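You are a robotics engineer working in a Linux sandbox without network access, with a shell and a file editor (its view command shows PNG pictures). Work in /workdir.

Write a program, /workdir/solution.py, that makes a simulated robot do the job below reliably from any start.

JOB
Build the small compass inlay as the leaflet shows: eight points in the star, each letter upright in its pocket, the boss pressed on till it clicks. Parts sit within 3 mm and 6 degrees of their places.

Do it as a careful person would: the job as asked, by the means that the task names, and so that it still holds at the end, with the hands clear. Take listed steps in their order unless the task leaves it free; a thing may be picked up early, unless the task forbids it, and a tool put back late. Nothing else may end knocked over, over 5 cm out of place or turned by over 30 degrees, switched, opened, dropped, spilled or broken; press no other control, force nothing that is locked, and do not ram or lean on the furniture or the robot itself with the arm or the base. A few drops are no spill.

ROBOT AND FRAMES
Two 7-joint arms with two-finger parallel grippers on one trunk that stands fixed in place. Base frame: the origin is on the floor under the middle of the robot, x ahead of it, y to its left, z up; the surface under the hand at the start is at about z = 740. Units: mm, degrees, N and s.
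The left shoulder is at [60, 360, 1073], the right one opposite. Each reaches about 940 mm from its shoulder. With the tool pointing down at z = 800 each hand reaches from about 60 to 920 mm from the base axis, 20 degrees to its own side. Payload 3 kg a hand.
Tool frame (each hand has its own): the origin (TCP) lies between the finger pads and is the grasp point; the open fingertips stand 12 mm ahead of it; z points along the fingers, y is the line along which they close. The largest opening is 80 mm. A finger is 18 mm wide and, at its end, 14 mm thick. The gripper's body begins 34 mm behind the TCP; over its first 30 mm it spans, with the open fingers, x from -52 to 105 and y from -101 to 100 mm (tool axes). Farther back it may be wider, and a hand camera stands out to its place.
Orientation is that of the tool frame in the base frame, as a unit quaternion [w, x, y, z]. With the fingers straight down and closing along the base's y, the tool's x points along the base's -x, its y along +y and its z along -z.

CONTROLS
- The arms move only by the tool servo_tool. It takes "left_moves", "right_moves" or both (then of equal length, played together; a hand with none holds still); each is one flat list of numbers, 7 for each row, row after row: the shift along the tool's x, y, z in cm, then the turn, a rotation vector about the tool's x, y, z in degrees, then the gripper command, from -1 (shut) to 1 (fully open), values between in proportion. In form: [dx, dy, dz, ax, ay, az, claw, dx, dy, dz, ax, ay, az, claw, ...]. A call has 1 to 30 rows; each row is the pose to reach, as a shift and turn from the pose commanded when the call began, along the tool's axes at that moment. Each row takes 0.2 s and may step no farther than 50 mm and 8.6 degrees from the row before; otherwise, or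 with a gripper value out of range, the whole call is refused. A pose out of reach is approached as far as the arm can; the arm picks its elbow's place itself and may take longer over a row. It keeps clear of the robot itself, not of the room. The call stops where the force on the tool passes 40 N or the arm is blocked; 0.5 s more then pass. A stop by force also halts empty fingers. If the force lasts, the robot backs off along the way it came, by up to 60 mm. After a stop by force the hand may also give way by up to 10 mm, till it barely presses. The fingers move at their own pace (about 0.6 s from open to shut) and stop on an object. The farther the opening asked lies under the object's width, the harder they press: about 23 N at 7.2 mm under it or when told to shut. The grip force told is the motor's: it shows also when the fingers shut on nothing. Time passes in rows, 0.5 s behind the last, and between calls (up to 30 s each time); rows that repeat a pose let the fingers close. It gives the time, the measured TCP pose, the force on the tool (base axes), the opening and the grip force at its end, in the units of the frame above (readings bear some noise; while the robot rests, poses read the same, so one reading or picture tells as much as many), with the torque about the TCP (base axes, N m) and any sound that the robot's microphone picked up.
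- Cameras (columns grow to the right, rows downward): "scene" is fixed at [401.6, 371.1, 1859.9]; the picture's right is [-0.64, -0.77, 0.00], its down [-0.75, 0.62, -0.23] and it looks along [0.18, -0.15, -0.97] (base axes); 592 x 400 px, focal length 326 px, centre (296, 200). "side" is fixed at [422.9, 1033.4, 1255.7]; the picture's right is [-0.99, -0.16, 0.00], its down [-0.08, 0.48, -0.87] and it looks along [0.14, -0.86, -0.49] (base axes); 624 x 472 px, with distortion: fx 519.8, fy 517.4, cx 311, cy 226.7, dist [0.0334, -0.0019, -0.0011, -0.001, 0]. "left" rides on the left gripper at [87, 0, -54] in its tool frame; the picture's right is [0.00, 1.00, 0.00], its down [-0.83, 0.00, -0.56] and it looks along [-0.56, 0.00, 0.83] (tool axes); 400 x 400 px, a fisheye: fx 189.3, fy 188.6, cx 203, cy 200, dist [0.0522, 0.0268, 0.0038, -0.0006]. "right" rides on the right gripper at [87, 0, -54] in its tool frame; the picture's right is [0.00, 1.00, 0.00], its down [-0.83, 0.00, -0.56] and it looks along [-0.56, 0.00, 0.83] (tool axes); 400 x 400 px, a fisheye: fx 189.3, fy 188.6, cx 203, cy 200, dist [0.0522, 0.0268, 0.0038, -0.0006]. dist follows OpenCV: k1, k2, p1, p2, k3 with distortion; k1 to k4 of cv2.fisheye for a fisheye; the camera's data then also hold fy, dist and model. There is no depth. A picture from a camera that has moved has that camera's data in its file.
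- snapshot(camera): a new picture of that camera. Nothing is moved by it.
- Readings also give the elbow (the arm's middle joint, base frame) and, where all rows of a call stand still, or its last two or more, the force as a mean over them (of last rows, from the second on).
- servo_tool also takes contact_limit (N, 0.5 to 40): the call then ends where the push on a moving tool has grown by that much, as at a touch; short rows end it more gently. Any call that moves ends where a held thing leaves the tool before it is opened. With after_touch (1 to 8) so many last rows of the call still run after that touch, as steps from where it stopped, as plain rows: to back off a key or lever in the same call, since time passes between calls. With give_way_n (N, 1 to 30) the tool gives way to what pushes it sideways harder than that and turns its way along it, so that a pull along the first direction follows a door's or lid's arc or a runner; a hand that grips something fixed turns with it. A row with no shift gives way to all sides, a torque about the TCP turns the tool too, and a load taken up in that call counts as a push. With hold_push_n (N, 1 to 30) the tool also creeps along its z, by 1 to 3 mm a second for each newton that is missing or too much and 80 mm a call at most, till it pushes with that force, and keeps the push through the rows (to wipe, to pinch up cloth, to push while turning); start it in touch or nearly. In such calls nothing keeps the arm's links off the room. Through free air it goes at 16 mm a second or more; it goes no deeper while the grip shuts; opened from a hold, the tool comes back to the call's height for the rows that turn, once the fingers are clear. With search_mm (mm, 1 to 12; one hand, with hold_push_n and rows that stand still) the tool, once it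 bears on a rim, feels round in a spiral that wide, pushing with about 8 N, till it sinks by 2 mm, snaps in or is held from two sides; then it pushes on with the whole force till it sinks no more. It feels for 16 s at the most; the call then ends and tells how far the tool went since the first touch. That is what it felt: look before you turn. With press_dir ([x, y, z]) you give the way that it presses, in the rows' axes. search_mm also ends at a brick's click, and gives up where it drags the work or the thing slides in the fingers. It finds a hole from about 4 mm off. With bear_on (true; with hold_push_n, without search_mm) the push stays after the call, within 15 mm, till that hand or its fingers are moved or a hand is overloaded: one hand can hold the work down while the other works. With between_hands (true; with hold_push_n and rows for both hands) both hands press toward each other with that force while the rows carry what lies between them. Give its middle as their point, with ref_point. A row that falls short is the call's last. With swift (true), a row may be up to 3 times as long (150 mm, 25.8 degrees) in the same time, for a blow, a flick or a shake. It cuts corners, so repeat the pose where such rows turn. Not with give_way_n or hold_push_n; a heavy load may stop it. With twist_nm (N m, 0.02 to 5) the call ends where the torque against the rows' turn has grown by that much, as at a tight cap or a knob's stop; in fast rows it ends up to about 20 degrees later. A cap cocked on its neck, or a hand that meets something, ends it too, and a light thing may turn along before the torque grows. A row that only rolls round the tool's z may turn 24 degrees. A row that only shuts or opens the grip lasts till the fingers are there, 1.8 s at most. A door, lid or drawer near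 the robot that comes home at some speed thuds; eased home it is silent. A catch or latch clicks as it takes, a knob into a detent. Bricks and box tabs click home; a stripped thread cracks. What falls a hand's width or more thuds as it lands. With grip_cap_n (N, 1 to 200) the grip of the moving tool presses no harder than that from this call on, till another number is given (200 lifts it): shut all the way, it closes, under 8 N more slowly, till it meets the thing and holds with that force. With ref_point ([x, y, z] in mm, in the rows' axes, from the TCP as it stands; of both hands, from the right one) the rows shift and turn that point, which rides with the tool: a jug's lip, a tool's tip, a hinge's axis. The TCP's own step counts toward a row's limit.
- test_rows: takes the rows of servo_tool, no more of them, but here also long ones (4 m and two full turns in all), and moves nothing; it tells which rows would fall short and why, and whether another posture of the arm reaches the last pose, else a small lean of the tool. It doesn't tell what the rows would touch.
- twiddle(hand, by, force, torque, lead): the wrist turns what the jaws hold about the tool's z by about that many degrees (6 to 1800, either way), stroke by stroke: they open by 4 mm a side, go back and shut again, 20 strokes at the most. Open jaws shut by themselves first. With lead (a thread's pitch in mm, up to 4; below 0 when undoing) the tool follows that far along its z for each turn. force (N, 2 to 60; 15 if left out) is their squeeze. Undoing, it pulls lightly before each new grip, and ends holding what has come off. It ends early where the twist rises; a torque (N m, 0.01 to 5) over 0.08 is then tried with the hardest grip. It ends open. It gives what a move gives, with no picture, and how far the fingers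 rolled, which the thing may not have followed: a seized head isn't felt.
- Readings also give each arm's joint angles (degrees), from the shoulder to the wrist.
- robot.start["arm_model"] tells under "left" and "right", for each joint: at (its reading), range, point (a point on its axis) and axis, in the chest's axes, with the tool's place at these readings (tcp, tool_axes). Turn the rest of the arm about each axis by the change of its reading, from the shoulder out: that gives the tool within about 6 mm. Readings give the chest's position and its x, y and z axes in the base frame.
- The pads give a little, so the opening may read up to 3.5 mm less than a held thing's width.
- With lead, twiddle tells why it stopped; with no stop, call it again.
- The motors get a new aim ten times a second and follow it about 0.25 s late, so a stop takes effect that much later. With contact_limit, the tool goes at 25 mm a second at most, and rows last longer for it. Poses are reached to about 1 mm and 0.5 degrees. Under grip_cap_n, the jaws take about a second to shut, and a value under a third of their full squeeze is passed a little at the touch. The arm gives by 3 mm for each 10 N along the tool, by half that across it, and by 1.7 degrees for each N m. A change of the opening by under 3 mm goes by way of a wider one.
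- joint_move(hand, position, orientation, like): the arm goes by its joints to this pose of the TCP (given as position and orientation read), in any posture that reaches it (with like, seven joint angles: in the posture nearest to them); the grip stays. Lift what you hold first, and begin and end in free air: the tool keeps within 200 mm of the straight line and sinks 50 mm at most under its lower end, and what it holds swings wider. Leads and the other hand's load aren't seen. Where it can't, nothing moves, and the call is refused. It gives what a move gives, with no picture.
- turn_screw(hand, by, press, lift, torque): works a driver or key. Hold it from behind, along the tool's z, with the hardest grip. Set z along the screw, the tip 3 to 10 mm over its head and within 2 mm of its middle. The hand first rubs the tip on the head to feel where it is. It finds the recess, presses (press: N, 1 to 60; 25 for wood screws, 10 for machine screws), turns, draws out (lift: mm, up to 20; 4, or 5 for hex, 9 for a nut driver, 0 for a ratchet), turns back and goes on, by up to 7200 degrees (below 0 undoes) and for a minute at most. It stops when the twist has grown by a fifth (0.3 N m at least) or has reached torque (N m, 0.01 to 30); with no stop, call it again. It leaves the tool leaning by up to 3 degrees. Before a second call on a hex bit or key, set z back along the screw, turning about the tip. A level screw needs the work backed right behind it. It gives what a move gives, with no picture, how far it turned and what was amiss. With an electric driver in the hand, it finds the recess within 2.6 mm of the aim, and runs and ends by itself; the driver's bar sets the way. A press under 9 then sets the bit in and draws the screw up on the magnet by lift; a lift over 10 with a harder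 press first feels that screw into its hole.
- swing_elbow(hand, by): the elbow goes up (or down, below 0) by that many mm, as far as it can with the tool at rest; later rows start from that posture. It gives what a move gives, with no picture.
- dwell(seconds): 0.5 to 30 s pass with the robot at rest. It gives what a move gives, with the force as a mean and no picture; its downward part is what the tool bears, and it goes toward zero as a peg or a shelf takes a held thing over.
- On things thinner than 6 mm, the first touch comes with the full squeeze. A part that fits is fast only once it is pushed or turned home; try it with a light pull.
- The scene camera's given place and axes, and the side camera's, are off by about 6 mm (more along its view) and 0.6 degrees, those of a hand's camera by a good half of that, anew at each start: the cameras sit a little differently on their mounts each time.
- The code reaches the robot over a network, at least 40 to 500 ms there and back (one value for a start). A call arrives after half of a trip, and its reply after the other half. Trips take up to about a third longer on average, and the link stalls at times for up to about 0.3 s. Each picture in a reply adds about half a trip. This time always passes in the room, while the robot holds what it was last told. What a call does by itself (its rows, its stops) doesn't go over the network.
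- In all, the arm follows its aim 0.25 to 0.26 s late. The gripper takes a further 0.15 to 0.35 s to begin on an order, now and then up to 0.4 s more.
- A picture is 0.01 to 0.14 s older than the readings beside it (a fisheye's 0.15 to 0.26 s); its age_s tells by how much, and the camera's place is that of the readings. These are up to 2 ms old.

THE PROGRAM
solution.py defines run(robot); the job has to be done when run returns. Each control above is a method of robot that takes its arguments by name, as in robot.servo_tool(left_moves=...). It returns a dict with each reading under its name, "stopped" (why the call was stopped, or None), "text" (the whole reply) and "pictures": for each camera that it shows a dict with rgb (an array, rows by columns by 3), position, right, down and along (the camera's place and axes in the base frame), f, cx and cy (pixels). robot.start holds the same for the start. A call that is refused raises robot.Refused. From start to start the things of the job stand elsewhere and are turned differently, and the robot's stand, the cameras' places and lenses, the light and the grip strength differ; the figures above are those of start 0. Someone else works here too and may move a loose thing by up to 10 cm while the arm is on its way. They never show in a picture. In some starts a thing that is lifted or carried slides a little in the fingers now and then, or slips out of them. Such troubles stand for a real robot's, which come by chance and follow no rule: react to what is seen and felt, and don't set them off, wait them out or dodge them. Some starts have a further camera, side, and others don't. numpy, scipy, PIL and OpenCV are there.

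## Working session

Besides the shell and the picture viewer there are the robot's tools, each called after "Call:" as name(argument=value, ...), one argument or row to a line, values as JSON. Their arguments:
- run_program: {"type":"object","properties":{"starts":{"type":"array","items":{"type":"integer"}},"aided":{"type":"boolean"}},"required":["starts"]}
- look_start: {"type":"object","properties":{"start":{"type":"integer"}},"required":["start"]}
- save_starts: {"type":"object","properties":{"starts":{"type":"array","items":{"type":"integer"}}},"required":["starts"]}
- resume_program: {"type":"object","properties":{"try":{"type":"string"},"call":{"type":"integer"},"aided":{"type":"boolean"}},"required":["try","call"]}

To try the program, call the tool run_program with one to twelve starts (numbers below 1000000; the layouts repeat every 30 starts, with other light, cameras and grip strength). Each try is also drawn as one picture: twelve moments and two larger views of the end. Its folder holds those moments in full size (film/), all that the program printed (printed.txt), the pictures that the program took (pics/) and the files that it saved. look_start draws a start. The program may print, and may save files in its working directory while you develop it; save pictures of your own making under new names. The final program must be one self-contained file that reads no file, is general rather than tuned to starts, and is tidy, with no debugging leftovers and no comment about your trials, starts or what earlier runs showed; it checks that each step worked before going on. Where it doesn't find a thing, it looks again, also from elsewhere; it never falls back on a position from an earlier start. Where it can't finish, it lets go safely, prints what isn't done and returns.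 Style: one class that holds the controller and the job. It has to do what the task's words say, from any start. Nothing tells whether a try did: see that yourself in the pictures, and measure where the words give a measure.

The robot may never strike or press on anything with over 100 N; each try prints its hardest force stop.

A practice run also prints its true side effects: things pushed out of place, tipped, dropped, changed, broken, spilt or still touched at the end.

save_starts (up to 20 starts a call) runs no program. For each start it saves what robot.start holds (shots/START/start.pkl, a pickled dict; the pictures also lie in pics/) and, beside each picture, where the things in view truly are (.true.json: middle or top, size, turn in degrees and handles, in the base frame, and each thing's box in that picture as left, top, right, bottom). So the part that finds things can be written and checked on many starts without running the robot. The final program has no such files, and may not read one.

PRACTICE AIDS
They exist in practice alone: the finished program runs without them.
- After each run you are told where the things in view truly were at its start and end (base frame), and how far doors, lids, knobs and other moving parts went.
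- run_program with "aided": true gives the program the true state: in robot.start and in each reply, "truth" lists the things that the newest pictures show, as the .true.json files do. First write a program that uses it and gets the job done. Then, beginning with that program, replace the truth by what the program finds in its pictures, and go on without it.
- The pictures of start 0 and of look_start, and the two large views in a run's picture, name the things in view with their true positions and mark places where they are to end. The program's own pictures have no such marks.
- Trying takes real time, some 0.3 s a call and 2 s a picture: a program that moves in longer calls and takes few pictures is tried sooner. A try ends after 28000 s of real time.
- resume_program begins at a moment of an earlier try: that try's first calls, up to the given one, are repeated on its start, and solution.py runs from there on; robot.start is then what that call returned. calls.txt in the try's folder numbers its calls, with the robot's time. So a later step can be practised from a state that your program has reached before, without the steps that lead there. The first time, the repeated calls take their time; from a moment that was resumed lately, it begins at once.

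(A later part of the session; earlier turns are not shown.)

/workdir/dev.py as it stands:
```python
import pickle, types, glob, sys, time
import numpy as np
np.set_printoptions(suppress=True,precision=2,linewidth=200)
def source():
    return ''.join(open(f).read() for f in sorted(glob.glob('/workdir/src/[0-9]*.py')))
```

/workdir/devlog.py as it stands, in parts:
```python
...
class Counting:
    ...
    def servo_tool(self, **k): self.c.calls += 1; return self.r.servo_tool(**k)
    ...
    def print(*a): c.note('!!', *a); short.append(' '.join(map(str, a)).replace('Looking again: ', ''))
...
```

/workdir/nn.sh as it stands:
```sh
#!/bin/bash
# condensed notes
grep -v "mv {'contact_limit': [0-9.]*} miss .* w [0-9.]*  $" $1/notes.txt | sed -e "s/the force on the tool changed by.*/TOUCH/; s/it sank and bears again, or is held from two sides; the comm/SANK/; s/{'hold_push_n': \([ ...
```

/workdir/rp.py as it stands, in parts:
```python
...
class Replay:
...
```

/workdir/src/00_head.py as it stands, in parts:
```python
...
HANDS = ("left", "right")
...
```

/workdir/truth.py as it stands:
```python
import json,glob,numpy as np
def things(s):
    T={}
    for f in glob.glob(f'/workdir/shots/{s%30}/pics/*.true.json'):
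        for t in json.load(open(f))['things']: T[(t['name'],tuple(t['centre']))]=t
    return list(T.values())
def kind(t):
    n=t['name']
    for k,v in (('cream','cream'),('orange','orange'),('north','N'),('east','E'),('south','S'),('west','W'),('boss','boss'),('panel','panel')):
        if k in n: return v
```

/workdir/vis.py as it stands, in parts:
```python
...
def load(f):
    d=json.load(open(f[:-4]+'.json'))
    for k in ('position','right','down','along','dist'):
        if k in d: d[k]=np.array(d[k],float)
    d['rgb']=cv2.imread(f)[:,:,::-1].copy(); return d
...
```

View /workdir/v/a.png

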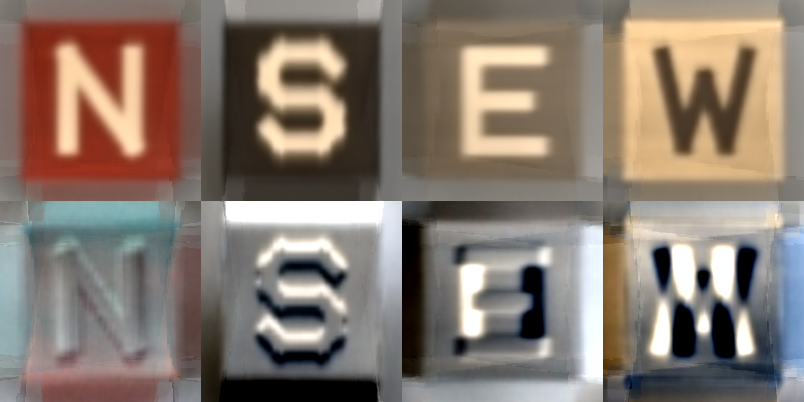

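Call:
run_program(
  starts=[51,52,54,56,60,62,66,68],
)

```text
start 51: the program ran to its end; ended at 898 s after 415 calls; force stops 0; side effects: none; picture: runs/014_start51/film.png
truly, at the start (base frame, mm): routed inlay panel middle [733.0, 39.0, 762.0], turned -92.0 degrees; cream compass point middle [645.0, 277.0, 750.0], turned 169.0 degrees; cream compass point middle [787.0, -260.0, 750.0], turned 87.0 degrees; cream compass point middle [472.0, -181.0, 750.0], turned 157.0 degrees; cream compass point middle [761.0, 268.0, 750.0], turned 83.0 degrees; orange compass point middle [661.0, -194.0, 750.0], turned -74.0 degrees; orange compass point middle [533.0, 384.0, 750.0], turned -163.0 degrees; orange compass point middle [902.0, -284.0, 750.0], turned 150.0 degrees; orange compass point middle [912.0, 323.0, 750.0], turned 24.0 degrees; north letter tile middle [469.0, -314.0, 750.0], turned 81.0 degrees; east letter tile middle [714.0, 446.0, 750.0], turned -174.0 degrees; south letter tile middle [839.0, 397.0, 750.0], turned -163.0 degrees; west letter tile middle [838.0, -429.0, 750.0], turned -42.0 degrees; brass center boss middle [742.0, -381.0, 750.0], turned 70.0 degrees
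truly, at the end (base frame, mm): routed inlay panel middle [733.0, 39.0, 762.0], turned -93.0 degrees; cream compass point middle [663.0, 42.0, 765.0], turned 87.0 degrees; cream compass point middle [777.0, 37.0, 765.0], turned -93.0 degrees; cream compass point middle [716.0, -18.0, 765.0], turned 178.0 degrees; cream compass point middle [722.0, 96.0, 765.0], turned -2.0 degrees; orange compass point middle [679.0, 82.0, 765.0], turned 43.0 degrees; orange compass point middle [761.0, 77.0, 765.0], turned -47.0 degrees; orange compass point middle [758.0, -3.0, 765.0], turned -138.0 degrees; orange compass point middle [676.0, 0.0, 765.0], turned 133.0 degrees; north letter tile middle [848.0, 33.0, 765.0], turned 88.0 degrees; east letter tile middle [713.0, -91.0, 765.0], turned -93.0 degrees; south letter tile middle [589.0, 45.0, 765.0], turned 87.0 degrees; west letter tile middle [724.0, 169.0, 765.0], turned -93.0 degrees; brass center boss middle [719.0, 39.0, 785.0], turned -26.0 degrees; black clamp knob middle [653.0, 585.0, 751.0], turned 90.0 degrees; sample box left lid wing middle [527.0, -742.0, 741.0], turned to 0.0 degrees (shut 90.0, open 0.0)
truly, parts that move: sample box left lid wing turns from 90 (shut) to 0 (open) degrees: 0 at the start, 0 to 0 on the way, 0 at the end; sample box lid flap turns from 90 (shut) to 0 (open) degrees: 0 at the start, 0 to 0 on the way, 0 at the end; sample box right lid wing turns from 90 (shut) to 0 (open) degrees: 0 at the start, 0 to 0 on the way, 0 at the end
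the W part is not where it was seen. | The compass is built.

start 52: the program ran to its end; ended at 934 s after 414 calls; force stops 0; side effects: none; picture: runs/014_start52/film.png
truly, at the start (base frame, mm): routed inlay panel middle [679.0, 164.0, 762.0], turned -92.0 degrees; cream compass point middle [910.0, 481.0, 750.0], turned 12.0 degrees; cream compass point middle [795.0, -190.0, 750.0], turned -109.0 degrees; cream compass point middle [532.0, -258.0, 750.0], turned 140.0 degrees; cream compass point middle [466.0, 386.0, 750.0], turned 57.0 degrees; orange compass point middle [725.0, -86.0, 750.0], turned 85.0 degrees; orange compass point middle [651.0, 399.0, 750.0], turned 105.0 degrees; orange compass point middle [578.0, -62.0, 750.0], turned 122.0 degrees; orange compass point middle [606.0, 523.0, 750.0], turned 19.0 degrees; north letter tile middle [635.0, -233.0, 750.0], turned -101.0 degrees; east letter tile middle [838.0, 477.0, 750.0], turned 73.0 degrees; south letter tile middle [671.0, 611.0, 750.0], turned 68.0 degrees; west letter tile middle [882.0, -73.0, 750.0], turned 113.0 degrees; brass center boss middle [821.0, -103.0, 750.0], turned 97.0 degrees; leaflet middle [1017.0, 202.0, 873.0], turned -90.0 degrees
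truly, at the end (base frame, mm): routed inlay panel middle [677.0, 164.0, 762.0], turned -92.0 degrees; cream compass point middle [608.0, 166.0, 765.0], turned 88.0 degrees; cream compass point middle [662.0, 107.0, 765.0], turned 178.0 degrees; cream compass point middle [720.0, 162.0, 765.0], turned -92.0 degrees; cream compass point middle [665.0, 221.0, 765.0], turned -3.0 degrees; orange compass point middle [703.0, 122.0, 765.0], turned -137.0 degrees; orange compass point middle [624.0, 207.0, 765.0], turned 43.0 degrees; orange compass point middle [622.0, 125.0, 765.0], turned 133.0 degrees; orange compass point middle [706.0, 203.0, 765.0], turned -47.0 degrees; north letter tile middle [793.0, 160.0, 765.0], turned -92.0 degrees; east letter tile middle [659.0, 35.0, 765.0], turned -92.0 degrees; south letter tile middle [533.0, 169.0, 765.0], turned 88.0 degrees; west letter tile middle [668.0, 294.0, 765.0], turned -92.0 degrees; brass center boss middle [663.0, 164.0, 785.0], turned 96.0 degrees; sample box left lid wing middle [528.0, -642.0, 741.0], turned to 0.0 degrees (shut 90.0, open 0.0); sample box lid flap middle [653.0, -544.0, 741.0], turned to 0.0 degrees (shut 90.0, open 0.0)
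truly, parts that move: sample box left lid wing turns from 90 (shut) to 0 (open) degrees: 0 at the start, 0 to 0 on the way, 0 at the end; sample box lid flap turns from 90 (shut) to 0 (open) degrees: 0 at the start, 0 to 0 on the way, 0 at the end
The compass is built.

start 54: the program ran to its end; ended at 912 s after 473 calls; force stops 1, the hardest at 40 N; side effects: none; picture: runs/014_start54/film.png
truly, at the start (base frame, mm): routed inlay panel middle [687.0, 44.0, 762.0], turned -90.0 degrees; cream compass point middle [779.0, 275.0, 750.0], turned -96.0 degrees; cream compass point middle [873.0, -292.0, 750.0], turned 98.0 degrees; cream compass point middle [662.0, -185.0, 750.0], turned -2.0 degrees; cream compass point middle [932.0, 300.0, 750.0], turned -117.0 degrees; orange compass point middle [768.0, -200.0, 750.0], turned -86.0 degrees; orange compass point middle [775.0, 366.0, 750.0], turned -67.0 degrees; orange compass point middle [796.0, -402.0, 750.0], turned -170.0 degrees; orange compass point middle [537.0, 332.0, 750.0], turned -31.0 degrees; north letter tile middle [545.0, -258.0, 750.0], turned 12.0 degrees; east letter tile middle [640.0, 367.0, 750.0], turned -95.0 degrees; south letter tile middle [691.0, 492.0, 750.0], turned -152.0 degrees; west letter tile middle [590.0, -325.0, 750.0], turned 54.0 degrees; brass center boss middle [656.0, -317.0, 750.0], turned 137.0 degrees; black clamp knob middle [653.0, 585.0, 751.0], turned 90.0 degrees; white stain well middle [733.0, 590.0, 758.0], turned -90.0 degrees
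truly, at the end (base frame, mm): routed inlay panel middle [687.0, 43.0, 762.0], turned -90.0 degrees; cream compass point middle [729.0, 44.0, 765.0], turned -90.0 degrees; cream compass point middle [672.0, -15.0, 765.0], turned 180.0 degrees; cream compass point middle [616.0, 44.0, 765.0], turned 90.0 degrees; cream compass point middle [672.0, 99.0, 765.0], turned 0.0 degrees; orange compass point middle [714.0, 3.0, 765.0], turned -135.0 degrees; orange compass point middle [714.0, 84.0, 765.0], turned -45.0 degrees; orange compass point middle [633.0, 3.0, 765.0], turned 135.0 degrees; orange compass point middle [631.0, 84.0, 765.0], turned 45.0 degrees; north letter tile middle [803.0, 44.0, 765.0], turned 90.0 degrees; east letter tile middle [673.0, -87.0, 765.0], turned -90.0 degrees; south letter tile middle [542.0, 44.0, 765.0], turned 90.0 degrees; west letter tile middle [672.0, 174.0, 765.0], turned -90.0 degrees; brass center boss middle [673.0, 43.0, 785.0], turned 68.0 degrees; black clamp knob middle [653.0, 585.0, 751.0], turned 90.0 degrees; sample box left lid wing middle [527.0, -742.0, 741.0], turned to 0.0 degrees (shut 90.0, open 0.0)
truly, parts that move: sample box left lid wing turns from 90 (shut) to 0 (open) degrees: 0 at the start, 0 to 0 on the way, 0 at the end; sample box lid flap turns from 90 (shut) to 0 (open) degrees: 0 at the start, 0 to 0 on the way, 0 at the end; sample box right lid wing turns from 90 (shut) to 0 (open) degrees: 0 at the start, 0 to 0 on the way, 0 at the end
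the orange part left the fingers. | the S part left the fingers. | the boss part left the fingers. | The compass is built.

start 56: the program ran to its end; ended at 918 s after 412 calls; force stops 0; side effects: none; picture: runs/014_start56/film.png
truly, at the start (base frame, mm): routed inlay panel middle [639.0, 94.0, 762.0], turned -92.0 degrees; cream compass point middle [905.0, 557.0, 750.0], turned -108.0 degrees; cream compass point middle [896.0, -261.0, 750.0], turned 43.0 degrees; cream compass point middle [513.0, -186.0, 750.0], turned 49.0 degrees; cream compass point middle [875.0, 442.0, 750.0], turned -23.0 degrees; orange compass point middle [710.0, -147.0, 750.0], turned -96.0 degrees; orange compass point middle [719.0, 316.0, 750.0], turned 69.0 degrees; orange compass point middle [691.0, -428.0, 750.0], turned -6.0 degrees; orange compass point middle [897.0, 240.0, 750.0], turned 4.0 degrees; north letter tile middle [643.0, -224.0, 750.0], turned -105.0 degrees; east letter tile middle [594.0, 304.0, 750.0], turned 95.0 degrees; south letter tile middle [673.0, 421.0, 750.0], turned -84.0 degrees; west letter tile middle [648.0, -329.0, 750.0], turned 100.0 degrees; brass center boss middle [788.0, -305.0, 750.0], turned -111.0 degrees; sample box lid flap middle [653.0, -594.0, 741.0], turned to 0.0 degrees (shut 90.0, open 0.0)
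truly, at the end (base frame, mm): routed inlay panel middle [639.0, 93.0, 762.0], turned -92.0 degrees; cream compass point middle [681.0, 92.0, 765.0], turned -92.0 degrees; cream compass point middle [568.0, 96.0, 765.0], turned 88.0 degrees; cream compass point middle [623.0, 37.0, 765.0], turned 178.0 degrees; cream compass point middle [627.0, 151.0, 765.0], turned -2.0 degrees; orange compass point middle [665.0, 52.0, 765.0], turned -137.0 degrees; orange compass point middle [668.0, 134.0, 765.0], turned -47.0 degrees; orange compass point middle [585.0, 136.0, 765.0], turned 43.0 degrees; orange compass point middle [583.0, 55.0, 765.0], turned 134.0 degrees; north letter tile middle [755.0, 90.0, 765.0], turned -92.0 degrees; east letter tile middle [620.0, -36.0, 765.0], turned -92.0 degrees; south letter tile middle [495.0, 98.0, 765.0], turned 88.0 degrees; west letter tile middle [629.0, 224.0, 765.0], turned -92.0 degrees; brass center boss middle [625.0, 94.0, 785.0], turned 153.0 degrees; sample box left lid wing middle [527.0, -692.0, 741.0], turned to 0.0 degrees (shut 90.0, open 0.0); sample box lid flap middle [653.0, -594.0, 741.0], turned to 0.0 degrees (shut 90.0, open 0.0)
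truly, parts that move: sample box lid flap turns from 90 (shut) to 0 (open) degrees: 0 at the start, 0 to 0 on the way, 0 at the end; sample box left lid wing turns from 90 (shut) to 0 (open) degrees: 0 at the start, 0 to 0 on the way, 0 at the end; sample box lid turns from 90 (shut) to 0 (open) degrees: 0 at the start, 0 to 0 on the way, 0 at the end; sample box right lid wing turns from 90 (shut) to 0 (open) degrees: 0 at the start, 0 to 0 on the way, 0 at the end
the cream part is not where it was seen. | The compass is built.

start 60: the program ran to its end; ended at 922 s after 473 calls; force stops 0; side effects: none; picture: runs/014_start60/film.png
truly, at the start (base frame, mm): routed inlay panel middle [633.0, 165.0, 762.0], turned -86.0 degrees; cream compass point middle [603.0, 594.0, 750.0], turned -77.0 degrees; cream compass point middle [439.0, -194.0, 750.0], turned -179.0 degrees; cream compass point middle [666.0, -64.0, 750.0], turned -66.0 degrees; cream compass point middle [617.0, 411.0, 750.0], turned -147.0 degrees; orange compass point middle [612.0, -333.0, 750.0], turned -23.0 degrees; orange compass point middle [487.0, 471.0, 750.0], turned 154.0 degrees; orange compass point middle [636.0, -163.0, 750.0], turned 82.0 degrees; orange compass point middle [780.0, 377.0, 750.0], turned 89.0 degrees; north letter tile middle [792.0, -149.0, 750.0], turned 168.0 degrees; east letter tile middle [722.0, 451.0, 750.0], turned -42.0 degrees; south letter tile middle [857.0, 478.0, 750.0], turned -137.0 degrees; west letter tile middle [509.0, -89.0, 750.0], turned -150.0 degrees; brass center boss middle [769.0, -89.0, 750.0], turned -167.0 degrees; black clamp knob middle [603.0, 685.0, 751.0], turned 90.0 degrees
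truly, at the end (base frame, mm): routed inlay panel middle [631.0, 166.0, 762.0], turned -86.0 degrees; cream compass point middle [614.0, 223.0, 765.0], turned 3.0 degrees; cream compass point middle [561.0, 161.0, 765.0], turned 94.0 degrees; cream compass point middle [621.0, 108.0, 765.0], turned -175.0 degrees; cream compass point middle [675.0, 169.0, 765.0], turned -86.0 degrees; orange compass point middle [660.0, 127.0, 765.0], turned -130.0 degrees; orange compass point middle [573.0, 204.0, 765.0], turned 49.0 degrees; orange compass point middle [579.0, 122.0, 765.0], turned 139.0 degrees; orange compass point middle [655.0, 209.0, 765.0], turned -41.0 degrees; north letter tile middle [746.0, 174.0, 765.0], turned 94.0 degrees; east letter tile middle [626.0, 35.0, 765.0], turned -86.0 degrees; south letter tile middle [488.0, 157.0, 765.0], turned 94.0 degrees; west letter tile middle [609.0, 295.0, 765.0], turned -86.0 degrees; brass center boss middle [686.0, -45.0, 750.0], turned 154.0 degrees; sample box left lid wing middle [478.0, -642.0, 741.0], turned to 0.0 degrees (shut 90.0, open 0.0); sample box lid flap middle [603.0, -544.0, 741.0], turned to 0.0 degrees (shut 90.0, open 0.0)
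truly, parts that move: sample box left lid wing turns from 90 (shut) to 0 (open) degrees: 0 at the start, 0 to 0 on the way, 0 at the end; sample box lid flap turns from 90 (shut) to 0 (open) degrees: 0 at the start, 0 to 0 on the way, 0 at the end; sample box lid turns from 90 (shut) to 0 (open) degrees: 0 at the start, 0 to 0 on the way, 0 at the end
h. | the hand did not get through. | the hand did not get through. | the hand did not get through. | the hand did not get through. | the hand did not get through. | the hand did not get through. | the hand did not get through. | the hand did not get through. | the hand did not get through. | the hand did not get through. | the hand did not get through. | the hand did not get through. | the hand did not get through. | the hand did not get through. | the hand did not get through. | the hand did not get through. | the hand did not get through. | the hand did not get through. | Not in place: boss.

start 62: the program ran to its end; ended at 795 s after 374 calls; force stops 0; side effects: none; picture: runs/014_start62/film.png
truly, at the start (base frame, mm): routed inlay panel middle [697.0, -15.0, 762.0], turned -90.0 degrees; cream compass point middle [524.0, 407.0, 750.0], turned -53.0 degrees; cream compass point middle [700.0, -268.0, 750.0], turned 13.0 degrees; cream compass point middle [549.0, -238.0, 750.0], turned 100.0 degrees; cream compass point middle [650.0, 262.0, 750.0], turned 60.0 degrees; orange compass point middle [821.0, -241.0, 750.0], turned -52.0 degrees; orange compass point middle [668.0, 457.0, 750.0], turned 17.0 degrees; orange compass point middle [388.0, -286.0, 750.0], turned 99.0 degrees; orange compass point middle [853.0, 403.0, 750.0], turned -23.0 degrees; north letter tile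 middle [592.0, -360.0, 750.0], turned -34.0 degrees; east letter tile middle [483.0, 88.0, 750.0], turned -134.0 degrees; south letter tile middle [782.0, 271.0, 750.0], turned -5.0 degrees; west letter tile middle [818.0, -352.0, 750.0], turned -47.0 degrees; brass center boss middle [473.0, -388.0, 750.0], turned 122.0 degrees
truly, at the end (base frame, mm): routed inlay panel middle [697.0, -15.0, 762.0], turned -90.0 degrees; cream compass point middle [626.0, -14.0, 765.0], turned 90.0 degrees; cream compass point middle [683.0, -71.0, 765.0], turned -180.0 degrees; cream compass point middle [740.0, -15.0, 765.0], turned -90.0 degrees; cream compass point middle [682.0, 41.0, 765.0], turned 0.0 degrees; orange compass point middle [723.0, 25.0, 765.0], turned -45.0 degrees; orange compass point middle [642.0, 26.0, 765.0], turned 45.0 degrees; orange compass point middle [724.0, -55.0, 765.0], turned -135.0 degrees; orange compass point middle [642.0, -56.0, 765.0], turned 135.0 degrees; north letter tile middle [813.0, -16.0, 765.0], turned 90.0 degrees; east letter tile middle [682.0, -146.0, 765.0], turned -90.0 degrees; south letter tile middle [552.0, -15.0, 765.0], turned -90.0 degrees; west letter tile middle [682.0, 115.0, 765.0], turned -90.0 degrees; brass center boss middle [683.0, -15.0, 785.0], turned 35.0 degrees; black clamp knob middle [603.0, 535.0, 751.0], turned 90.0 degrees; black clamp knob middle [603.0, 615.0, 751.0], turned 90.0 degrees
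truly, parts that move: sample box lid flap turns from 90 (shut) to 0 (open) degrees: 0 at the start, 0 to 0 on the way, 0 at the end
The compass is built.

start 66: the program ran to its end; ended at 846 s after 368 calls; force stops 0; side effects: none; picture: runs/014_start66/film.png
truly, at the start (base frame, mm): routed inlay panel middle [716.0, 117.0, 762.0], turned -92.0 degrees; cream compass point middle [441.0, 317.0, 750.0], turned -8.0 degrees; cream compass point middle [906.0, -286.0, 750.0], turned -152.0 degrees; cream compass point middle [843.0, -154.0, 750.0], turned 99.0 degrees; cream compass point middle [872.0, 362.0, 750.0], turned -174.0 degrees; orange compass point middle [720.0, -99.0, 750.0], turned -73.0 degrees; orange compass point middle [666.0, 413.0, 750.0], turned -72.0 degrees; orange compass point middle [707.0, -209.0, 750.0], turned 132.0 degrees; orange compass point middle [785.0, 361.0, 750.0], turned -40.0 degrees; north letter tile middle [519.0, -220.0, 750.0], turned -167.0 degrees; east letter tile middle [684.0, 490.0, 750.0], turned 103.0 degrees; south letter tile middle [804.0, 441.0, 750.0], turned 177.0 degrees; west letter tile middle [576.0, -273.0, 750.0], turned 13.0 degrees; brass center boss middle [557.0, -103.0, 750.0], turned 43.0 degrees
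truly, at the end (base frame, mm): routed inlay panel middle [716.0, 117.0, 762.0], turned -92.0 degrees; cream compass point middle [645.0, 119.0, 765.0], turned 88.0 degrees; cream compass point middle [759.0, 116.0, 765.0], turned -91.0 degrees; cream compass point middle [701.0, 61.0, 765.0], turned 178.0 degrees; cream compass point middle [704.0, 174.0, 765.0], turned -2.0 degrees; orange compass point middle [660.0, 78.0, 765.0], turned 133.0 degrees; orange compass point middle [662.0, 160.0, 765.0], turned 43.0 degrees; orange compass point middle [742.0, 76.0, 765.0], turned -137.0 degrees; orange compass point middle [744.0, 156.0, 765.0], turned -47.0 degrees; north letter tile middle [832.0, 114.0, 765.0], turned -92.0 degrees; east letter tile middle [698.0, -13.0, 765.0], turned -92.0 degrees; south letter tile middle [572.0, 121.0, 765.0], turned -92.0 degrees; west letter tile middle [707.0, 248.0, 765.0], turned -91.0 degrees; brass center boss middle [702.0, 118.0, 785.0], turned -56.0 degrees; sample box left lid wing middle [528.0, -642.0, 741.0], turned to 0.0 degrees (shut 90.0, open 0.0); sample box lid flap middle [653.0, -544.0, 741.0], turned to 0.0 degrees (shut 90.0, open 0.0)
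truly, parts that move: sample box left lid wing turns from 90 (shut) to 0 (open) degrees: 0 at the start, 0 to 0 on the way, 0 at the end; sample box lid flap turns from 90 (shut) to 0 (open) degrees: 0 at the start, 0 to 0 on the way, 0 at the end; sample box right lid wing turns from 90 (shut) to 0 (open) degrees: 0 at the start, 0 to 0 on the way, 0 at the end
The compass is built.

start 68: the program ran to its end; ended at 826 s after 412 calls; force stops 0; side effects: none; picture: runs/014_start68/film.png
truly, at the start (base frame, mm): routed inlay panel middle [697.0, 135.0, 762.0], turned -90.0 degrees; cream compass point middle [464.0, 387.0, 750.0], turned 179.0 degrees; cream compass point middle [748.0, -63.0, 750.0], turned 93.0 degrees; cream compass point middle [566.0, -381.0, 750.0], turned 152.0 degrees; cream compass point middle [758.0, 407.0, 750.0], turned -89.0 degrees; orange compass point middle [779.0, -232.0, 750.0], turned -107.0 degrees; orange compass point middle [488.0, 572.0, 750.0], turned -117.0 degrees; orange compass point middle [417.0, -82.0, 750.0], turned 44.0 degrees; orange compass point middle [627.0, 372.0, 750.0], turned -28.0 degrees; north letter tile middle [662.0, -104.0, 750.0], turned 85.0 degrees; east letter tile middle [656.0, 461.0, 750.0], turned 107.0 degrees; south letter tile middle [548.0, 370.0, 750.0], turned -15.0 degrees; west letter tile middle [655.0, -216.0, 750.0], turned 94.0 degrees; brass center boss middle [648.0, -295.0, 750.0], turned 173.0 degrees; sample box lid flap middle [603.0, -544.0, 741.0], turned to 0.0 degrees (shut 90.0, open 0.0)
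truly, at the end (base frame, mm): routed inlay panel middle [697.0, 135.0, 762.0], turned -90.0 degrees; cream compass point middle [683.0, 192.0, 765.0], turned 0.0 degrees; cream compass point middle [683.0, 78.0, 765.0], turned -180.0 degrees; cream compass point middle [624.0, 135.0, 765.0], turned 90.0 degrees; cream compass point middle [740.0, 135.0, 765.0], turned -90.0 degrees; orange compass point middle [723.0, 94.0, 765.0], turned -135.0 degrees; orange compass point middle [724.0, 177.0, 765.0], turned -45.0 degrees; orange compass point middle [641.0, 94.0, 765.0], turned 135.0 degrees; orange compass point middle [642.0, 175.0, 765.0], turned 45.0 degrees; north letter tile middle [812.0, 136.0, 765.0], turned 90.0 degrees; east letter tile middle [683.0, 5.0, 765.0], turned -90.0 degrees; south letter tile middle [553.0, 134.0, 765.0], turned 90.0 degrees; west letter tile middle [682.0, 265.0, 765.0], turned -91.0 degrees; brass center boss middle [683.0, 135.0, 785.0], turned 90.0 degrees; sample box left lid wing middle [478.0, -642.0, 741.0], turned to 0.0 degrees (shut 90.0, open 0.0); sample box lid flap middle [603.0, -544.0, 741.0], turned to 0.0 degrees (shut 90.0, open 0.0)
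truly, parts that move: sample box lid flap turns from 90 (shut) to 0 (open) degrees: 0 at the start, 0 to 0 on the way, 0 at the end; sample box left lid wing turns from 90 (shut) to 0 (open) degrees: 0 at the start, 0 to 0 on the way, 0 at the end; sample box lid turns from 90 (shut) to 0 (open) degrees: 0 at the start, 0 to 0 on the way, 0 at the end
The compass is built.
```

```bash
cd /workdir && ./nn.sh runs/014_start60 | grep -n -A22 "PICK boss" | head -60 | cut -c1-200; grep SHORT runs/014_start60/notes.txt | head -8 | cut -c1-300; grep SHORT runs/014_start60/notes.txt | tail -2 | cut -c1-300
```

```text
152:[398 819s p101] PICK boss [768.3 -89.2 754.2] ('right', 80, 0) 11.5
153-[406 836s p102] SHORT [ 0. -3.3 11.7] [ 0.2 0.1 -0.4] (np.float64(679.7826997950592), np.float64(-58.91458240842036), np.float64(51.14018439125836)) [
154-[407 837s p102] SHORT [ 0.2 -3.2 10.7] [ 0.2 0.1 -0.4] (np.float64(679.7826997950592), np.float64(-58.91458240842036), np.float64(51.14018439125836)) 
155-[407 837s p102] !! Looking again: the hand was held up.
156-[411 844s p103] stock b(769,-88 0.23) lacking []
157:[411 844s p103] PICK boss [768.9 -88.4 754.2] ('right', 100, 0) 11.5
158-[418 857s p104] SHORT [-0.2 -1.8 12. ] [-0.1 -0.1 -0.4] (np.float64(680.3872268590801), np.float64(-73.07038624553775), np.float64(51.281628918991274)
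159-[423 862s p105] got [ 0.3 -0.3 -0.8] [-0.3 0.4 -0.4] s0.97 37.1
160-[423 862s p105] INSERT boss
161-[424 864s p105] SHORT [ 131.9 -222.1 -0.9] [ 0.1 0.4 70.2] (np.float64(678.1241702605371), np.float64(30.61904158728231), np.float64(56.06267800652112
162-[424 864s p105] !! Looking again: the hand did not get through.
163-[425 865s p105] SHORT [ 131.6 -212.5 -28.7] [ 0.2 -0.1 39.1] (np.float64(672.1880763595855), np.float64(0.0), np.float64(57.598053463427)) [163.9, -95
164-[425 865s p105] !! Looking again: the hand did not get through.
165-[426 866s p105] SHORT [ 128.3 -209.5 -27.9] [ 0.2 -0.1 38.2] (np.float64(672.1880763595855), np.float64(0.0), np.float64(57.598053463427)) [163.8, -95
166-[426 866s p105] !! Looking again: the hand did not get through.
167-[427 866s p105] SHORT [ 126.6 -206.9 -28.6] [ 0.2 -0.1 37.6] (np.float64(672.1880763595855), np.float64(0.0), np.float64(57.598053463427)) [163.9, -95
168-[427 866s p105] !! Looking again: the hand did not get through.
169-[428 867s p105] SHORT [ 124.9 -204.1 -27.2] [ 0.3 -0.4 37.3] (np.float64(672.1880763595855), np.float64(0.0), np.float64(57.598053463427)) [163.8, -95
170-[428 867s p105] !! Looking again: the hand did not get through.
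171-[429 868s p105] SHORT [ 122.8 -203. -27.1] [ 0.3 -0.4 36.2] (np.float64(672.1880763595855), np.float64(0.0), np.float64(57.598053463427)) [163.5, -93.
172-[429 868s p105] !! Looking again: the hand did not get through.
173-[430 869s p105] SHORT [ 121. -200.4 -27.4] [ 0.3 -0.4 35.8] (np.float64(672.1880763595855), np.float64(0.0), np.float64(57.598053463427)) [163.7, -93.
174-[430 869s p105] !! Looking again: the hand did not get through.
175-[431 870s p105] SHORT [ 119.9 -198.6 -26.2] [ 0.3 -0.4 35.2] (np.float64(672.1880763595855), np.float64(0.0), np.float64(57.598053463427)) [163.8, -93
176-[431 870s p105] !! Looking again: the hand did not get through.
177-[432 870s p105] SHORT [ 118.2 -196.1 -26.5] [ 0.3 -0.4 34.9] (np.float64(672.1880763595855), np.float64(0.0), np.float64(57.598053463427)) [163.9, -93
178-[432 870s p105] !! Looking again: the hand did not get through.
179-[433 871s p105] SHORT [ 116.4 -195.8 -25.4] [ 0.3 -0.4 34.3] (np.float64(672.1880763595855), np.float64(0.0), np.float64(57.598053463427)) [163.7, -93
[406 836s p102]     SHORT [ 0.  -3.3 11.7] [ 0.2  0.1 -0.4] (np.float64(679.7826997950592), np.float64(-58.91458240842036), np.float64(51.14018439125836)) [163.4, -98.6, -92.1, 61.6, -96.4, 84.1, -33.9]
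[407 837s p102]     SHORT [ 0.2 -3.2 10.7] [ 0.2  0.1 -0.4] (np.float64(679.7826997950592), np.float64(-58.91458240842036), np.float64(51.14018439125836)) [163.5, -98.7, -92.2, 61.5, -96.4, 84.0, -33.9]
[418 857s p104]     SHORT [-0.2 -1.8 12. ] [-0.1 -0.1 -0.4] (np.float64(680.3872268590801), np.float64(-73.07038624553775), np.float64(51.281628918991274)) [163.7, -98.7, -91.9, 61.4, -96.8, 84.2, -47.9]
[424 864s p105]     SHORT [ 131.9 -222.1   -0.9] [ 0.1  0.4 70.2] (np.float64(678.1241702605371), np.float64(30.61904158728231), np.float64(56.062678006521125)) [163.7, -96.1, -88.4, 66.7, -96.1, 88.9, -33.0]
[425 865s p105]     SHORT [ 131.6 -212.5  -28.7] [ 0.2 -0.1 39.1] (np.float64(672.1880763595855), np.float64(0.0), np.float64(57.598053463427)) [163.9, -95.9, -88.5, 67.4, -95.9, 89.0, -31.2]
[426 866s p105]     SHORT [ 128.3 -209.5  -27.9] [ 0.2 -0.1 38.2] (np.float64(672.1880763595855), np.float64(0.0), np.float64(57.598053463427)) [163.8, -95.9, -88.5, 68.1, -95.9, 89.1, -29.6]
[427 866s p105]     SHORT [ 126.6 -206.9  -28.6] [ 0.2 -0.1 37.6] (np.float64(672.1880763595855), np.float64(0.0), np.float64(57.598053463427)) [163.9, -95.9, -88.6, 68.3, -95.9, 89.0, -28.8]
[428 867s p105]     SHORT [ 124.9 -204.1  -27.2] [ 0.3 -0.4 37.3] (np.float64(672.1880763595855), np.float64(0.0), np.float64(57.598053463427)) [163.8, -95.9, -88.6, 68.9, -95.9, 88.8, -28.0]
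[464 896s p105]     SHORT [  84.3 -159.4  -18.9] [ 0.7 -1.7 25.4] (np.float64(672.1880763595855), np.float64(0.0), np.float64(57.598053463427)) [163.7, -94.6, -89.8, 76.5, -95.3, 87.5, -8.6]
[465 897s p105]     SHORT [  83.6 -158.3  -19.1] [ 0.7 -1.7 24.9] (np.float64(672.1880763595855), np.float64(0.0), np.float64(57.598053463427)) [163.7, -94.6, -89.8, 76.5, -95.3, 87.5, -8.0]
```

```bash
cd /workdir && ./nn.sh runs/014_start54 | grep -B6 -A8 -E "!! Look" | cut -c1-200; grep -n "40" runs/014_start54/calls.txt | grep -i "force" | head -3 | cut -c1-400
```

```text
[222 444s p60] mv search8 miss [-2.1 1.4 -3.6] w 37.7 SANK 
[229 455s p63] meas north-east point [ 0.5 -0.1 -0.1] [ 0. -0. 0.5] 0.24 
[229 455s p63] PICK orange [ 794.6 -397.2 759.9] ('right', 247.5, 0) 6.5
[239 470s p65] got [ 0.3 0.6 -0.4] [-0. 0. -0.] s0.86 37.7
[239 470s p65] INSERT south-east point
[240 473s p65] mv {} miss [ 113.5 -293.4 -1.2] w 0.0 the held thing left the tool; the commanded pose is now the 
[240 473s p65] !! Looking again: the orange part left the fingers.
[244 480s p66] stock o(793,-390 0.07) lacking []
[244 480s p66] PICK orange [ 792.7 -389.6 759.9] ('right', 247.5, 0) 6.5
[254 496s p68] got [0.2 0.5 0.6] [-0. 0. 0.1] s0.85 37.4
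[254 496s p68] INSERT south-east point
[256 501s p69] held [0. 0.1 0. ] [-0. 0. -0.1] s0.88
[261 509s p69] mv lim3.0 miss [0.7 0.3 6.5] w 37.4 TOUCH
[262 518s p69] mv search8 miss [ 2.1 1.8 -3.8] w 37.4 SANK 
[269 528s p72] meas north point [ 0.5 -1.9 0.9] [ 0. -0. 0.4] 0.08 
--
[286 563s p75] mv search8 miss [-0.6 1. -6.9] w 30.9 SANK 
[293 573s p78] meas letter E [ 0.4 -0.3 -0.8] [ 0. -0. -0.] 0.49 
[293 573s p78] PICK S [691.9 491.4 759.9] ('left', 270, 0) 12.0
[303 589s p80] got [ 0. -0.7 0.5] [ 0.1 -0.2 -0.1] s0.86 31.2
[303 589s p80] INSERT letter S
[304 596s p80] mv {} miss [-0.3 0.3 1.2] w 0.0 the held thing left the tool; the commanded pose is now the 
[304 596s p80] !! Looking again: the S part left the fingers.
[308 604s p81] stock lacking ['S']
[310 608s p82] stock lacking ['S']
[314 617s p84] meas north point [-0.5 -1.4 -0.1] [ 0. -0. 0.3] 0.14 
[314 617s p84] meas east point [-0.2 -3. -0.4] [ 0. -0. 0.] 0.05 AMISS
[314 617s p84] meas south point [ 1. -1.3 -0.7] [ 0. -0. 0.8] 0.05 
[314 617s p84] meas west point [-0.6 -1.1 -0.7] [-0. -0. 0.5] 0.10 
[314 617s p84] meas north-east point [-0.3 -0.6 -0.3] [-0. 0. -0.1] 0.22 
[314 617s p84] meas south-east point [-0.2 -0.1 -0.6] [-0. -0. -0.5] 0.12 
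--
[434 840s p107] meas letter N [ 0.4 0.2 -0.3] [-0. -0. 0.1] 0.28 
[434 840s p107] meas letter W [-0.9 -0.4 -1.1] [ 0. -0. 0.1] 0.14 
[434 840s p107] PICK boss [ 655.5 -318.2 753.9] ('right', 60, 0) 11.5
[443 855s p109] got [-0.4 -0.1 -0.3] [-0.1 -0.1 -0.4] s0.66 36.6
[443 855s p109] INSERT boss
[444 857s p109] mv {} miss [ -15.2 -296.9 0.4] w 0.1 the held thing left the tool; the commanded pose is now the 
[444 857s p109] !! Looking again: the boss part left the fingers.
[448 863s p110] stock b(684,-308 0.30) lacking []
[448 863s p110] PICK boss [ 684.1 -307.7 753.9] ('right', 60, 0) 11.5
[456 876s p112] got [ 0.2 0.5 -0.5] [-0. -0. 1.1] s0.98 37.0
[456 876s p112] INSERT boss
[458 881s p113] held [ 0. 0.1 -0. ] [0. 0. 0.8] s0.73
[463 894s p113] mv search20 miss [-0.1 0.3 -2.3] w 37.0 SANK snap
[470 905s p116] meas north point [ 0.7 -1.9 1.3] [ 0. -0. 0.4] 0.30 
[470 905s p116] meas south point [-0.1 -0.8 0.9] [-0. -0. -0.1] 0.19 
```

```bash
cd /workdir && ./nn.sh runs/014_start54 | sed -n '/INSERT letter S/,/PICK boss/p' | grep -v "meas" | cut -c1-200; head -c 600 runs/014_start54/calls.txt; grep -n "force on the tool" runs/014_start54/calls.txt | grep -v changed | head -3 | cut -c1-400
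```

```text
[303 589s p80] INSERT letter S
[304 596s p80] mv {} miss [-0.3 0.3 1.2] w 0.0 the held thing left the tool; the commanded pose is now the 
[304 596s p80] !! Looking again: the S part left the fingers.
[308 604s p81] stock lacking ['S']
[310 608s p82] stock lacking ['S']
[314 617s p84] DRAG [673. -5.9 774.5] [-0.2 -3. 0. ] 6
[321 633s p84] mv lim3.0 miss [0.4 1. 4.5] w 0.1 TOUCH
[322 635s p84] mv push6 miss [ 0. 0. -0.1] w 0.1 
[323 636s p84] mv push6 miss [-0.1 0.5 0. ] w 0.1 
[324 637s p84] stock lacking ['S']
[324 637s p84] DRAG [542.8 43. 778.7] [-0.1 -0.2 -0. ] 6
[331 654s p84] mv lim3.0 miss [0.4 0.1 8.6] w 0.0 TOUCH
[332 656s p84] mv push6 miss [ 0.1 -0.4 -0.2] w 0.0 
[333 657s p84] mv push6 miss [0.1 0.2 0. ] w 0.0 
[334 658s p84] stock lacking ['S']
[334 658s p84] stock lacking ['S']
[338 665s p86] DRAG [544.1 43.1 779.3] [-1.4 -0.3 -0. ] 6
[342 673s p86] mv lim3.0 miss [0.7 0.1 9.3] w 0.0 TOUCH
[343 674s p86] mv push6 miss [ 1. -0.5 -0.6] w 0.0 
[344 675s p86] mv push6 miss [0.3 0.3 0.4] w 0.0 
[349 683s p88] stock S(547,43 z777 t17 0.23) lacking []
[349 683s p88] stock lacking []
[349 683s p88] PICK S [546.7 42.6 777.4] ('left', 270, 0) 10.0
[357 699s p89] got [ 0. -0.8 -0.8] [ -0.1 -17.6 0.2] s0.84 31.2
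[357 699s p89] SET DOWN [451.9 43.2 759.9]
[360 713s p89] mv lim3.0 miss [ 0.2 0.1 11.7] w 31.1 TOUCH
[362 716s p89] PICK S [451.9 43.2 759.9] ('left', 270, 0) 12.0
[372 731s p91] got [ 0.1 -0.6 0.3] [-0.1 0.1 -0. ] s0.82 31.2
[372 731s p91] INSERT letter S
[374 735s p92] held [-0.3 0. 2.4] [-0. 0.8 -0. ] s0.84
[378 741s p93] panel True [ 0.2 -1.1] 0.1 s0.98
[384 755s p95] PICK N [ 544.8 -258.5 759.9] ('left', 270, -10) 12.0
[394 770s p97] got [ 0. -1.3 0.6] [-0.2 0.1 -0.4] s0.94 31.0
[394 770s p97] INSERT letter N
[396 775s p98] held [ 0.3 -0. -0. ] [0. 0. 0.1] s0.90
[401 782s p98] mv lim3.0 miss [0.2 0.2 6.6] w 31.0 TOUCH
[402 784s p98] mv search8 miss [-1.4 0.2 -7.4] w 31.0 the force on the tool passed its limit at 40 N (the readings 
[409 794s p101] PICK W [ 589.2 -325.3 759.9] ('right', 90, -10) 8.1
[420 816s p103] got [-0. 0.5 0.4] [ 0.1 -0.1 0.1] s0.71 30.8
[420 816s p103] INSERT letter W
[422 822s p104] held [ 0.1 -0. -0. ] [-0. -0. -0.2] s0.84
[427 830s p104] mv lim3.0 miss [-1.1 0.7 3.3] w 30.8 TOUCH
[434 840s p107] PICK boss [ 655.5 -318.2 753.9] ('right', 60, 0) 11.5
1 2.8 s servo_tool
2 5.6 s servo_tool
3 5.6 s snapshot
4 5.8 s snapshot
5 5.9 s snapshot
6 10.0 s servo_tool
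7 10.1 s snapshot
8 12.5 s servo_tool
9 17.1 s servo_tool
10 18.5 s servo_tool
11 21.4 s servo_tool
12 21.5 s snapshot
13 27.0 s servo_tool
14 27.1 s snapshot
15 30.7 s servo_tool
16 30.8 s snapshot
17 36.0 s servo_tool
18 38.6 s servo_tool
19 42.8 s servo_tool
20 42.9 s snapshot
21 45.9 s servo_tool
22 46.0 s snapshot
23 51.4 s servo_tool
24 51.5 s snapshot
25 55.2 s servo_tool
26 55.2 s snapshot
27 60.3 s servo_tool
28 62.9 s servo_tool
29 63.0 s snapshot
30 65.2 s servo_tool
31 65.3 
```

```bash
cd /workdir && cat > t27.py <<'E'
from rp import *
import sys
R=Replay(sys.argv[1])
for i,l in enumerate(R.L):
    r=l[3]; h=l[1]
    if h in HANDS and (len(sys.argv)<3 or h==sys.argv[2]): print(i,l[6],l[0][-24:],h,np.round(r[h+'_position']).astype(int),np.round(r[h+'_joint angles']).astype(int),np.round(r[h+'_elbow']).astype(int))
E
python t27.py 014_start60 right | tail -42
```

```text
2 5 scan_room right [ 380 -480 1020] [ -1 -36 -20 159 -14  56 -10] [ -62 -384 1374]
7 20 calibrate right [612 159 900] [37 49  9 69 -8 62  4] [ 284 -172 1217]
8 22 calibrate right [588  64 850] [41 38 -2 97  2 45 48] [ 259 -197 1272]
9 24 calibrate right [536 133 870] [ 24  41  26  94 -22  50 -77] [ 285 -220 1265]
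10 26 calibrate right [546  82 880] [  10   33   32  115  -49   23 -135] [ 282 -278 1299]
11 29 survey right [ 470 -185  960] [  7  -8  16 146   3  42  -2] [  93 -334 1398]
12 31 survey right [ 630 -185  960] [  4  16  13 116  -5  49   3] [ 221 -328 1355]
13 33 survey right [ 789 -187  962] [ 7 44 10 70 -7 67  3] [ 334 -312 1245]
61 213 pick/pick right [ 640 -165  813] [  9  34  10 113 -10  35  56] [ 298 -309 1290]
62 220 pick/pick right [ 640 -164  766] [ 10  40   9 111 -11  30  56] [ 318 -304 1263]
63 222 insert/insert right [584 124 821] [ 25  50  22  85 -22  49  28] [ 310 -207 1217]
64 226 insert/insert right [584 124 787] [ 26  53  21  84 -23  47  28] [ 316 -202 1198]
67 236 pick/pick right [ 611 -340  813] [ -4  26   6 126  -6  28 -83] [ 274 -365 1322]
68 244 pick/pick right [ 609 -338  766] [ -3  32   5 125  -7  23 -82] [ 297 -367 1296]
69 246 insert/insert right [659 129 819] [44 60 -8 62  8 58 54] [ 294 -150 1160]
70 253 insert/insert right [657 129 786] [43 62 -6 64  9 52 52] [ 297 -152 1149]
93 358 pick/pick right [ 793 -148  811] [  22   59   -9   66    9   56 -156] [ 356 -253 1168]
94 366 pick/pick right [ 792 -148  760] [  21   64   -8   64    8   52 -155] [ 363 -254 1140]
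101 401 pick/pick right [768 -89 802] [ 164  -89 -100   64  -85   81  -34] [ 386 -373 1063]
102 411 recover right [769 -91 911] [163 -80 -98  65 -78  87  26] [ 383 -375 1118]
103 413 pick/pick right [768 -88 806] [ 164  -89 -100   63  -85   82  -54] [ 386 -369 1062]
104 423 pick/pick right [767 -90 754] [ 163 -100  -93   62  -97   83  -48] [ 384 -368 1019]
```

```bash
cd /workdir && python - <<'E'
from rp import *
R=Replay('014_start60')
for i,l in enumerate(R.L):
    r=l[3]; h='right'
    if i>=92 or i in(14,15,71,72): print(i,l[6],l[0][-24:],l[1],np.round(r[h+'_position']).astype(int),np.round(r[h+'_joint angles']).astype(int),np.round(r[h+'_elbow']).astype(int))
print(R.c.robot.start['arm_model']['right']['range'], R.c.robot.start['arm_model']['left']['range'])
E
./nn.sh runs/014_start60 | sed -n '/^\[35[0-9]/,/PICK boss/p' | grep -v meas | head -20
```

```text
14 36 survey left [ 380 -478 1020] [-15 -34  -5 159  -4  55 -17] [ -47 -338 1382]
15 38 survey left [ 380 -478 1020] [-15 -34  -5 159  -4  55 -17] [ -47 -338 1382]
71 258 inspect left [ 382 -479 1022] [  9 -38 -29 158 -21  58  -4] [ -70 -419 1368]
72 260 inspect left [ 382 -479 1022] [  9 -38 -29 158 -21  58  -4] [ -70 -418 1366]
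92 354 inspect left [ 382 -478 1021] [  9 -38 -29 158 -21  58  -4] [ -68 -421 1367]
93 358 pick/pick right [ 793 -148  811] [  22   59   -9   66    9   56 -156] [ 356 -253 1168]
94 366 pick/pick right [ 792 -148  760] [  21   64   -8   64    8   52 -155] [ 363 -254 1140]
95 375 pick/pick left [ 377 -479 1018] [ 31 -51 -50 157 -40  68  12] [ -88 -526 1315]
96 383 pick/pick left [ 377 -479 1018] [ 31 -51 -50 157 -40  68  12] [ -88 -526 1315]
97 385 insert/insert left [ 377 -480 1018] [ 31 -51 -50 157 -40  68  12] [ -88 -526 1315]
98 392 insert/insert left [ 377 -480 1018] [ 31 -51 -50 157 -40  68  12] [ -88 -526 1314]
99 396 inspect left [ 377 -479 1018] [ 31 -51 -50 157 -40  68  12] [ -88 -526 1314]
100 398 inspect left [ 377 -479 1018] [ 31 -51 -50 157 -40  68  12] [ -88 -526 1314]
101 401 pick/pick right [768 -89 802] [ 164  -89 -100   64  -85   81  -34] [ 386 -373 1063]
102 411 recover right [769 -91 911] [163 -80 -98  65 -78  87  26] [ 383 -375 1118]
103 413 pick/pick right [768 -88 806] [ 164  -89 -100   63  -85   82  -54] [ 386 -369 1062]
104 423 pick/pick right [767 -90 754] [ 163 -100  -93   62  -97   83  -48] [ 384 -368 1019]
[[-164.0, 164.0], [-99.0, 99.0], [-164.0, 164.0], [6.0, 174.0], [-164.0, 164.0], [-33.0, 179.0], [-209.0, 119.0]] [[-164.0, 164.0], [-99.0, 99.0], [-164.0, 164.0], [6.0, 174.0], [-164.0, 164.0], [-33.0, 179.0], [-209.0, 119.0]]
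[354 714s p93] PICK N [ 791.7 -149.2 760.2] ('right', 0, 0) 12.0
[366 738s p95] got [ 0.5 -0.1 -0. ] [ 0.1 -0. 0.3] s0.74 31.4
[366 738s p95] SET DOWN [ 661.4 -113.1 760.2]
[370 754s p95] mv lim3.0 miss [0.6 0.6 5.3] w 31.4 TOUCH
[372 757s p95] PICK N [ 661.4 -113.1 760.2] ('left', 270, 0) 12.0
[383 778s p97] got [-0.2 -0.8 -0.2] [ 0.2 -0.2 -0.4] s0.79 31.5
[383 778s p97] INSERT letter N
[385 783s p98] held [0. 0. 0.] [ 0. 0. -0.1] s0.87
[385 783s p98] panel True [ 0.4 -0.1] 0.6 s1.00
[390 790s p98] mv lim3.0 miss [-0.1 0.4 6.2] w 31.5 TOUCH
[391 808s p98] mv search8 miss [-1.3 0.4 -6.3] w 31.5 
[392 808s p99] panel True [-1.4 -0.1] -0.4 s0.98
[398 819s p101] PICK boss [768.3 -89.2 754.2] ('right', 80, 0) 11.5
```

```bash
cd /workdir && cat > t28.py <<'E'
import pickle,os,sys,numpy as np
for run in sorted(os.listdir('runs')):
    if run[:3]<sys.argv[1]: continue
    try: L=pickle.load(open(f'runs/{run}/log.pkl','rb'))
    except Exception: continue
    out=[]
    for h in ('left','right'):
        J=np.array([l[3][h+'_joint angles'] for l in L]); out.append(f"{h[0]} j1 {J[:,0].min():.0f}..{J[:,0].max():.0f} j3 {J[:,2].min():.0f}..{J[:,2].max():.0f} j5 {J[:,4].min():.0f}..{J[:,4].max():.0f} j7 {J[:,6].min():.0f}..{J[:,6].max():.0f}")
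    print(run,*out)
E
python t28.py 012
```

```text
012_start1 l j1 -147..24 j3 -12..149 j5 -73..57 j7 -166..76 r j1 -56..26 j3 -12..52 j5 -52..26 j7 -135..74
012_start3 l j1 -164..22 j3 -15..141 j5 -67..67 j7 -137..67 r j1 -148..104 j3 -127..129 j5 -67..54 j7 -184..101
012_start4 l j1 -158..16 j3 -10..144 j5 -49..76 j7 -188..47 r j1 -21..33 j3 -14..35 j5 -52..4 j7 -158..51
012_start7 l j1 -154..18 j3 -12..155 j5 -48..74 j7 -209..59 r j1 -18..34 j3 -29..32 j5 -49..17 j7 -135..49
013_start10 l j1 -66..27 j3 -16..59 j5 -64..30 j7 -136..62 r j1 -39..47 j3 -17..43 j5 -53..17 j7 -168..56
013_start11 l j1 -44..33 j3 -14..48 j5 -74..16 j7 -146..71 r j1 -146..25 j3 -11..128 j5 -60..6 j7 -134..73
013_start16 l j1 -42..33 j3 -14..48 j5 -66..15 j7 -137..56 r j1 -25..50 j3 -27..34 j5 -51..21 j7 -147..51
013_start19 l j1 -57..33 j3 -13..48 j5 -51..27 j7 -135..52 r j1 -140..28 j3 -13..123 j5 -73..6 j7 -135..86
014_start51 l j1 -133..53 j3 -13..143 j5 -55..47 j7 -137..55 r j1 -48..27 j3 -12..49 j5 -50..20 j7 -156..71
014_start52 l j1 -63..32 j3 -11..58 j5 -86..26 j7 -152..110 r j1 -15..43 j3 -24..31 j5 -47..14 j7 -136..49
014_start54 l j1 -44..44 j3 -11..43 j5 -52..12 j7 -166..50 r j1 -34..51 j3 -21..33 j5 -49..23 j7 -143..57
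014_start56 l j1 -148..27 j3 -15..143 j5 -91..46 j7 -171..75 r j1 -36..31 j3 -12..38 j5 -63..11 j7 -132..65
014_start60 l j1 -147..29 j3 -11..129 j5 -66..18 j7 -142..58 r j1 -20..164 j3 -100..32 j5 -97..9 j7 -156..56
014_start62 l j1 -50..35 j3 -22..40 j5 -40..21 j7 -140..52 r j1 -146..24 j3 -11..128 j5 -86..20 j7 -134..87
014_start66 l j1 -147..30 j3 -14..128 j5 -63..16 j7 -143..111 r j1 -30..38 j3 -14..34 j5 -60..7 j7 -140..51
014_start68 l j1 -77..28 j3 -13..64 j5 -79..26 j7 -136..68 r j1 -28..61 j3 -53..38 j5 -52..36 j7 -133..70
```

```bash
cd /workdir && cp solution.py v/sol_014.py && cat > solution.py <<'E'
import numpy as np
def run(robot):
    def show(t, r): print(t, r['clock'], r['right_position'], r['right_orientation'], r['right_joint angles'], r['right_elbow'], r['stopped'], r['right_width'])
    show('start', robot.start)
    rows = []
    for i in range(1, 9): rows += [0, 0, -2.5 * i, 0, 0, 0, -1]
    r = robot.servo_tool(right_moves=rows); show('up', r)
    for pos, like in (([380, -480, 1020], [0, -35, 0, 159, 0, 56, 0]), ([620, -360, 1020], [0, 10, 0, 115, 0, 55, 0]), ([380, -480, 1020], [0, -35, 0, 159, 0, 56, 0])):
        try:
            r = robot.joint_move(hand='right', position=pos, orientation=[0, 0, 1, 0], like=like); show('jm', r); print(r['text'][:200])
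        except robot.Refused as e: print('refused', e)
E
sed -n 423,430p runs/014_start60/calls.txt
```

```text
423 862.3 s snapshot
424 863.9 s servo_tool
425 864.9 s servo_tool
426 865.7 s servo_tool
427 866.5 s servo_tool
428 867.3 s servo_tool
429 868.1 s servo_tool
430 868.9 s servo_tool
```

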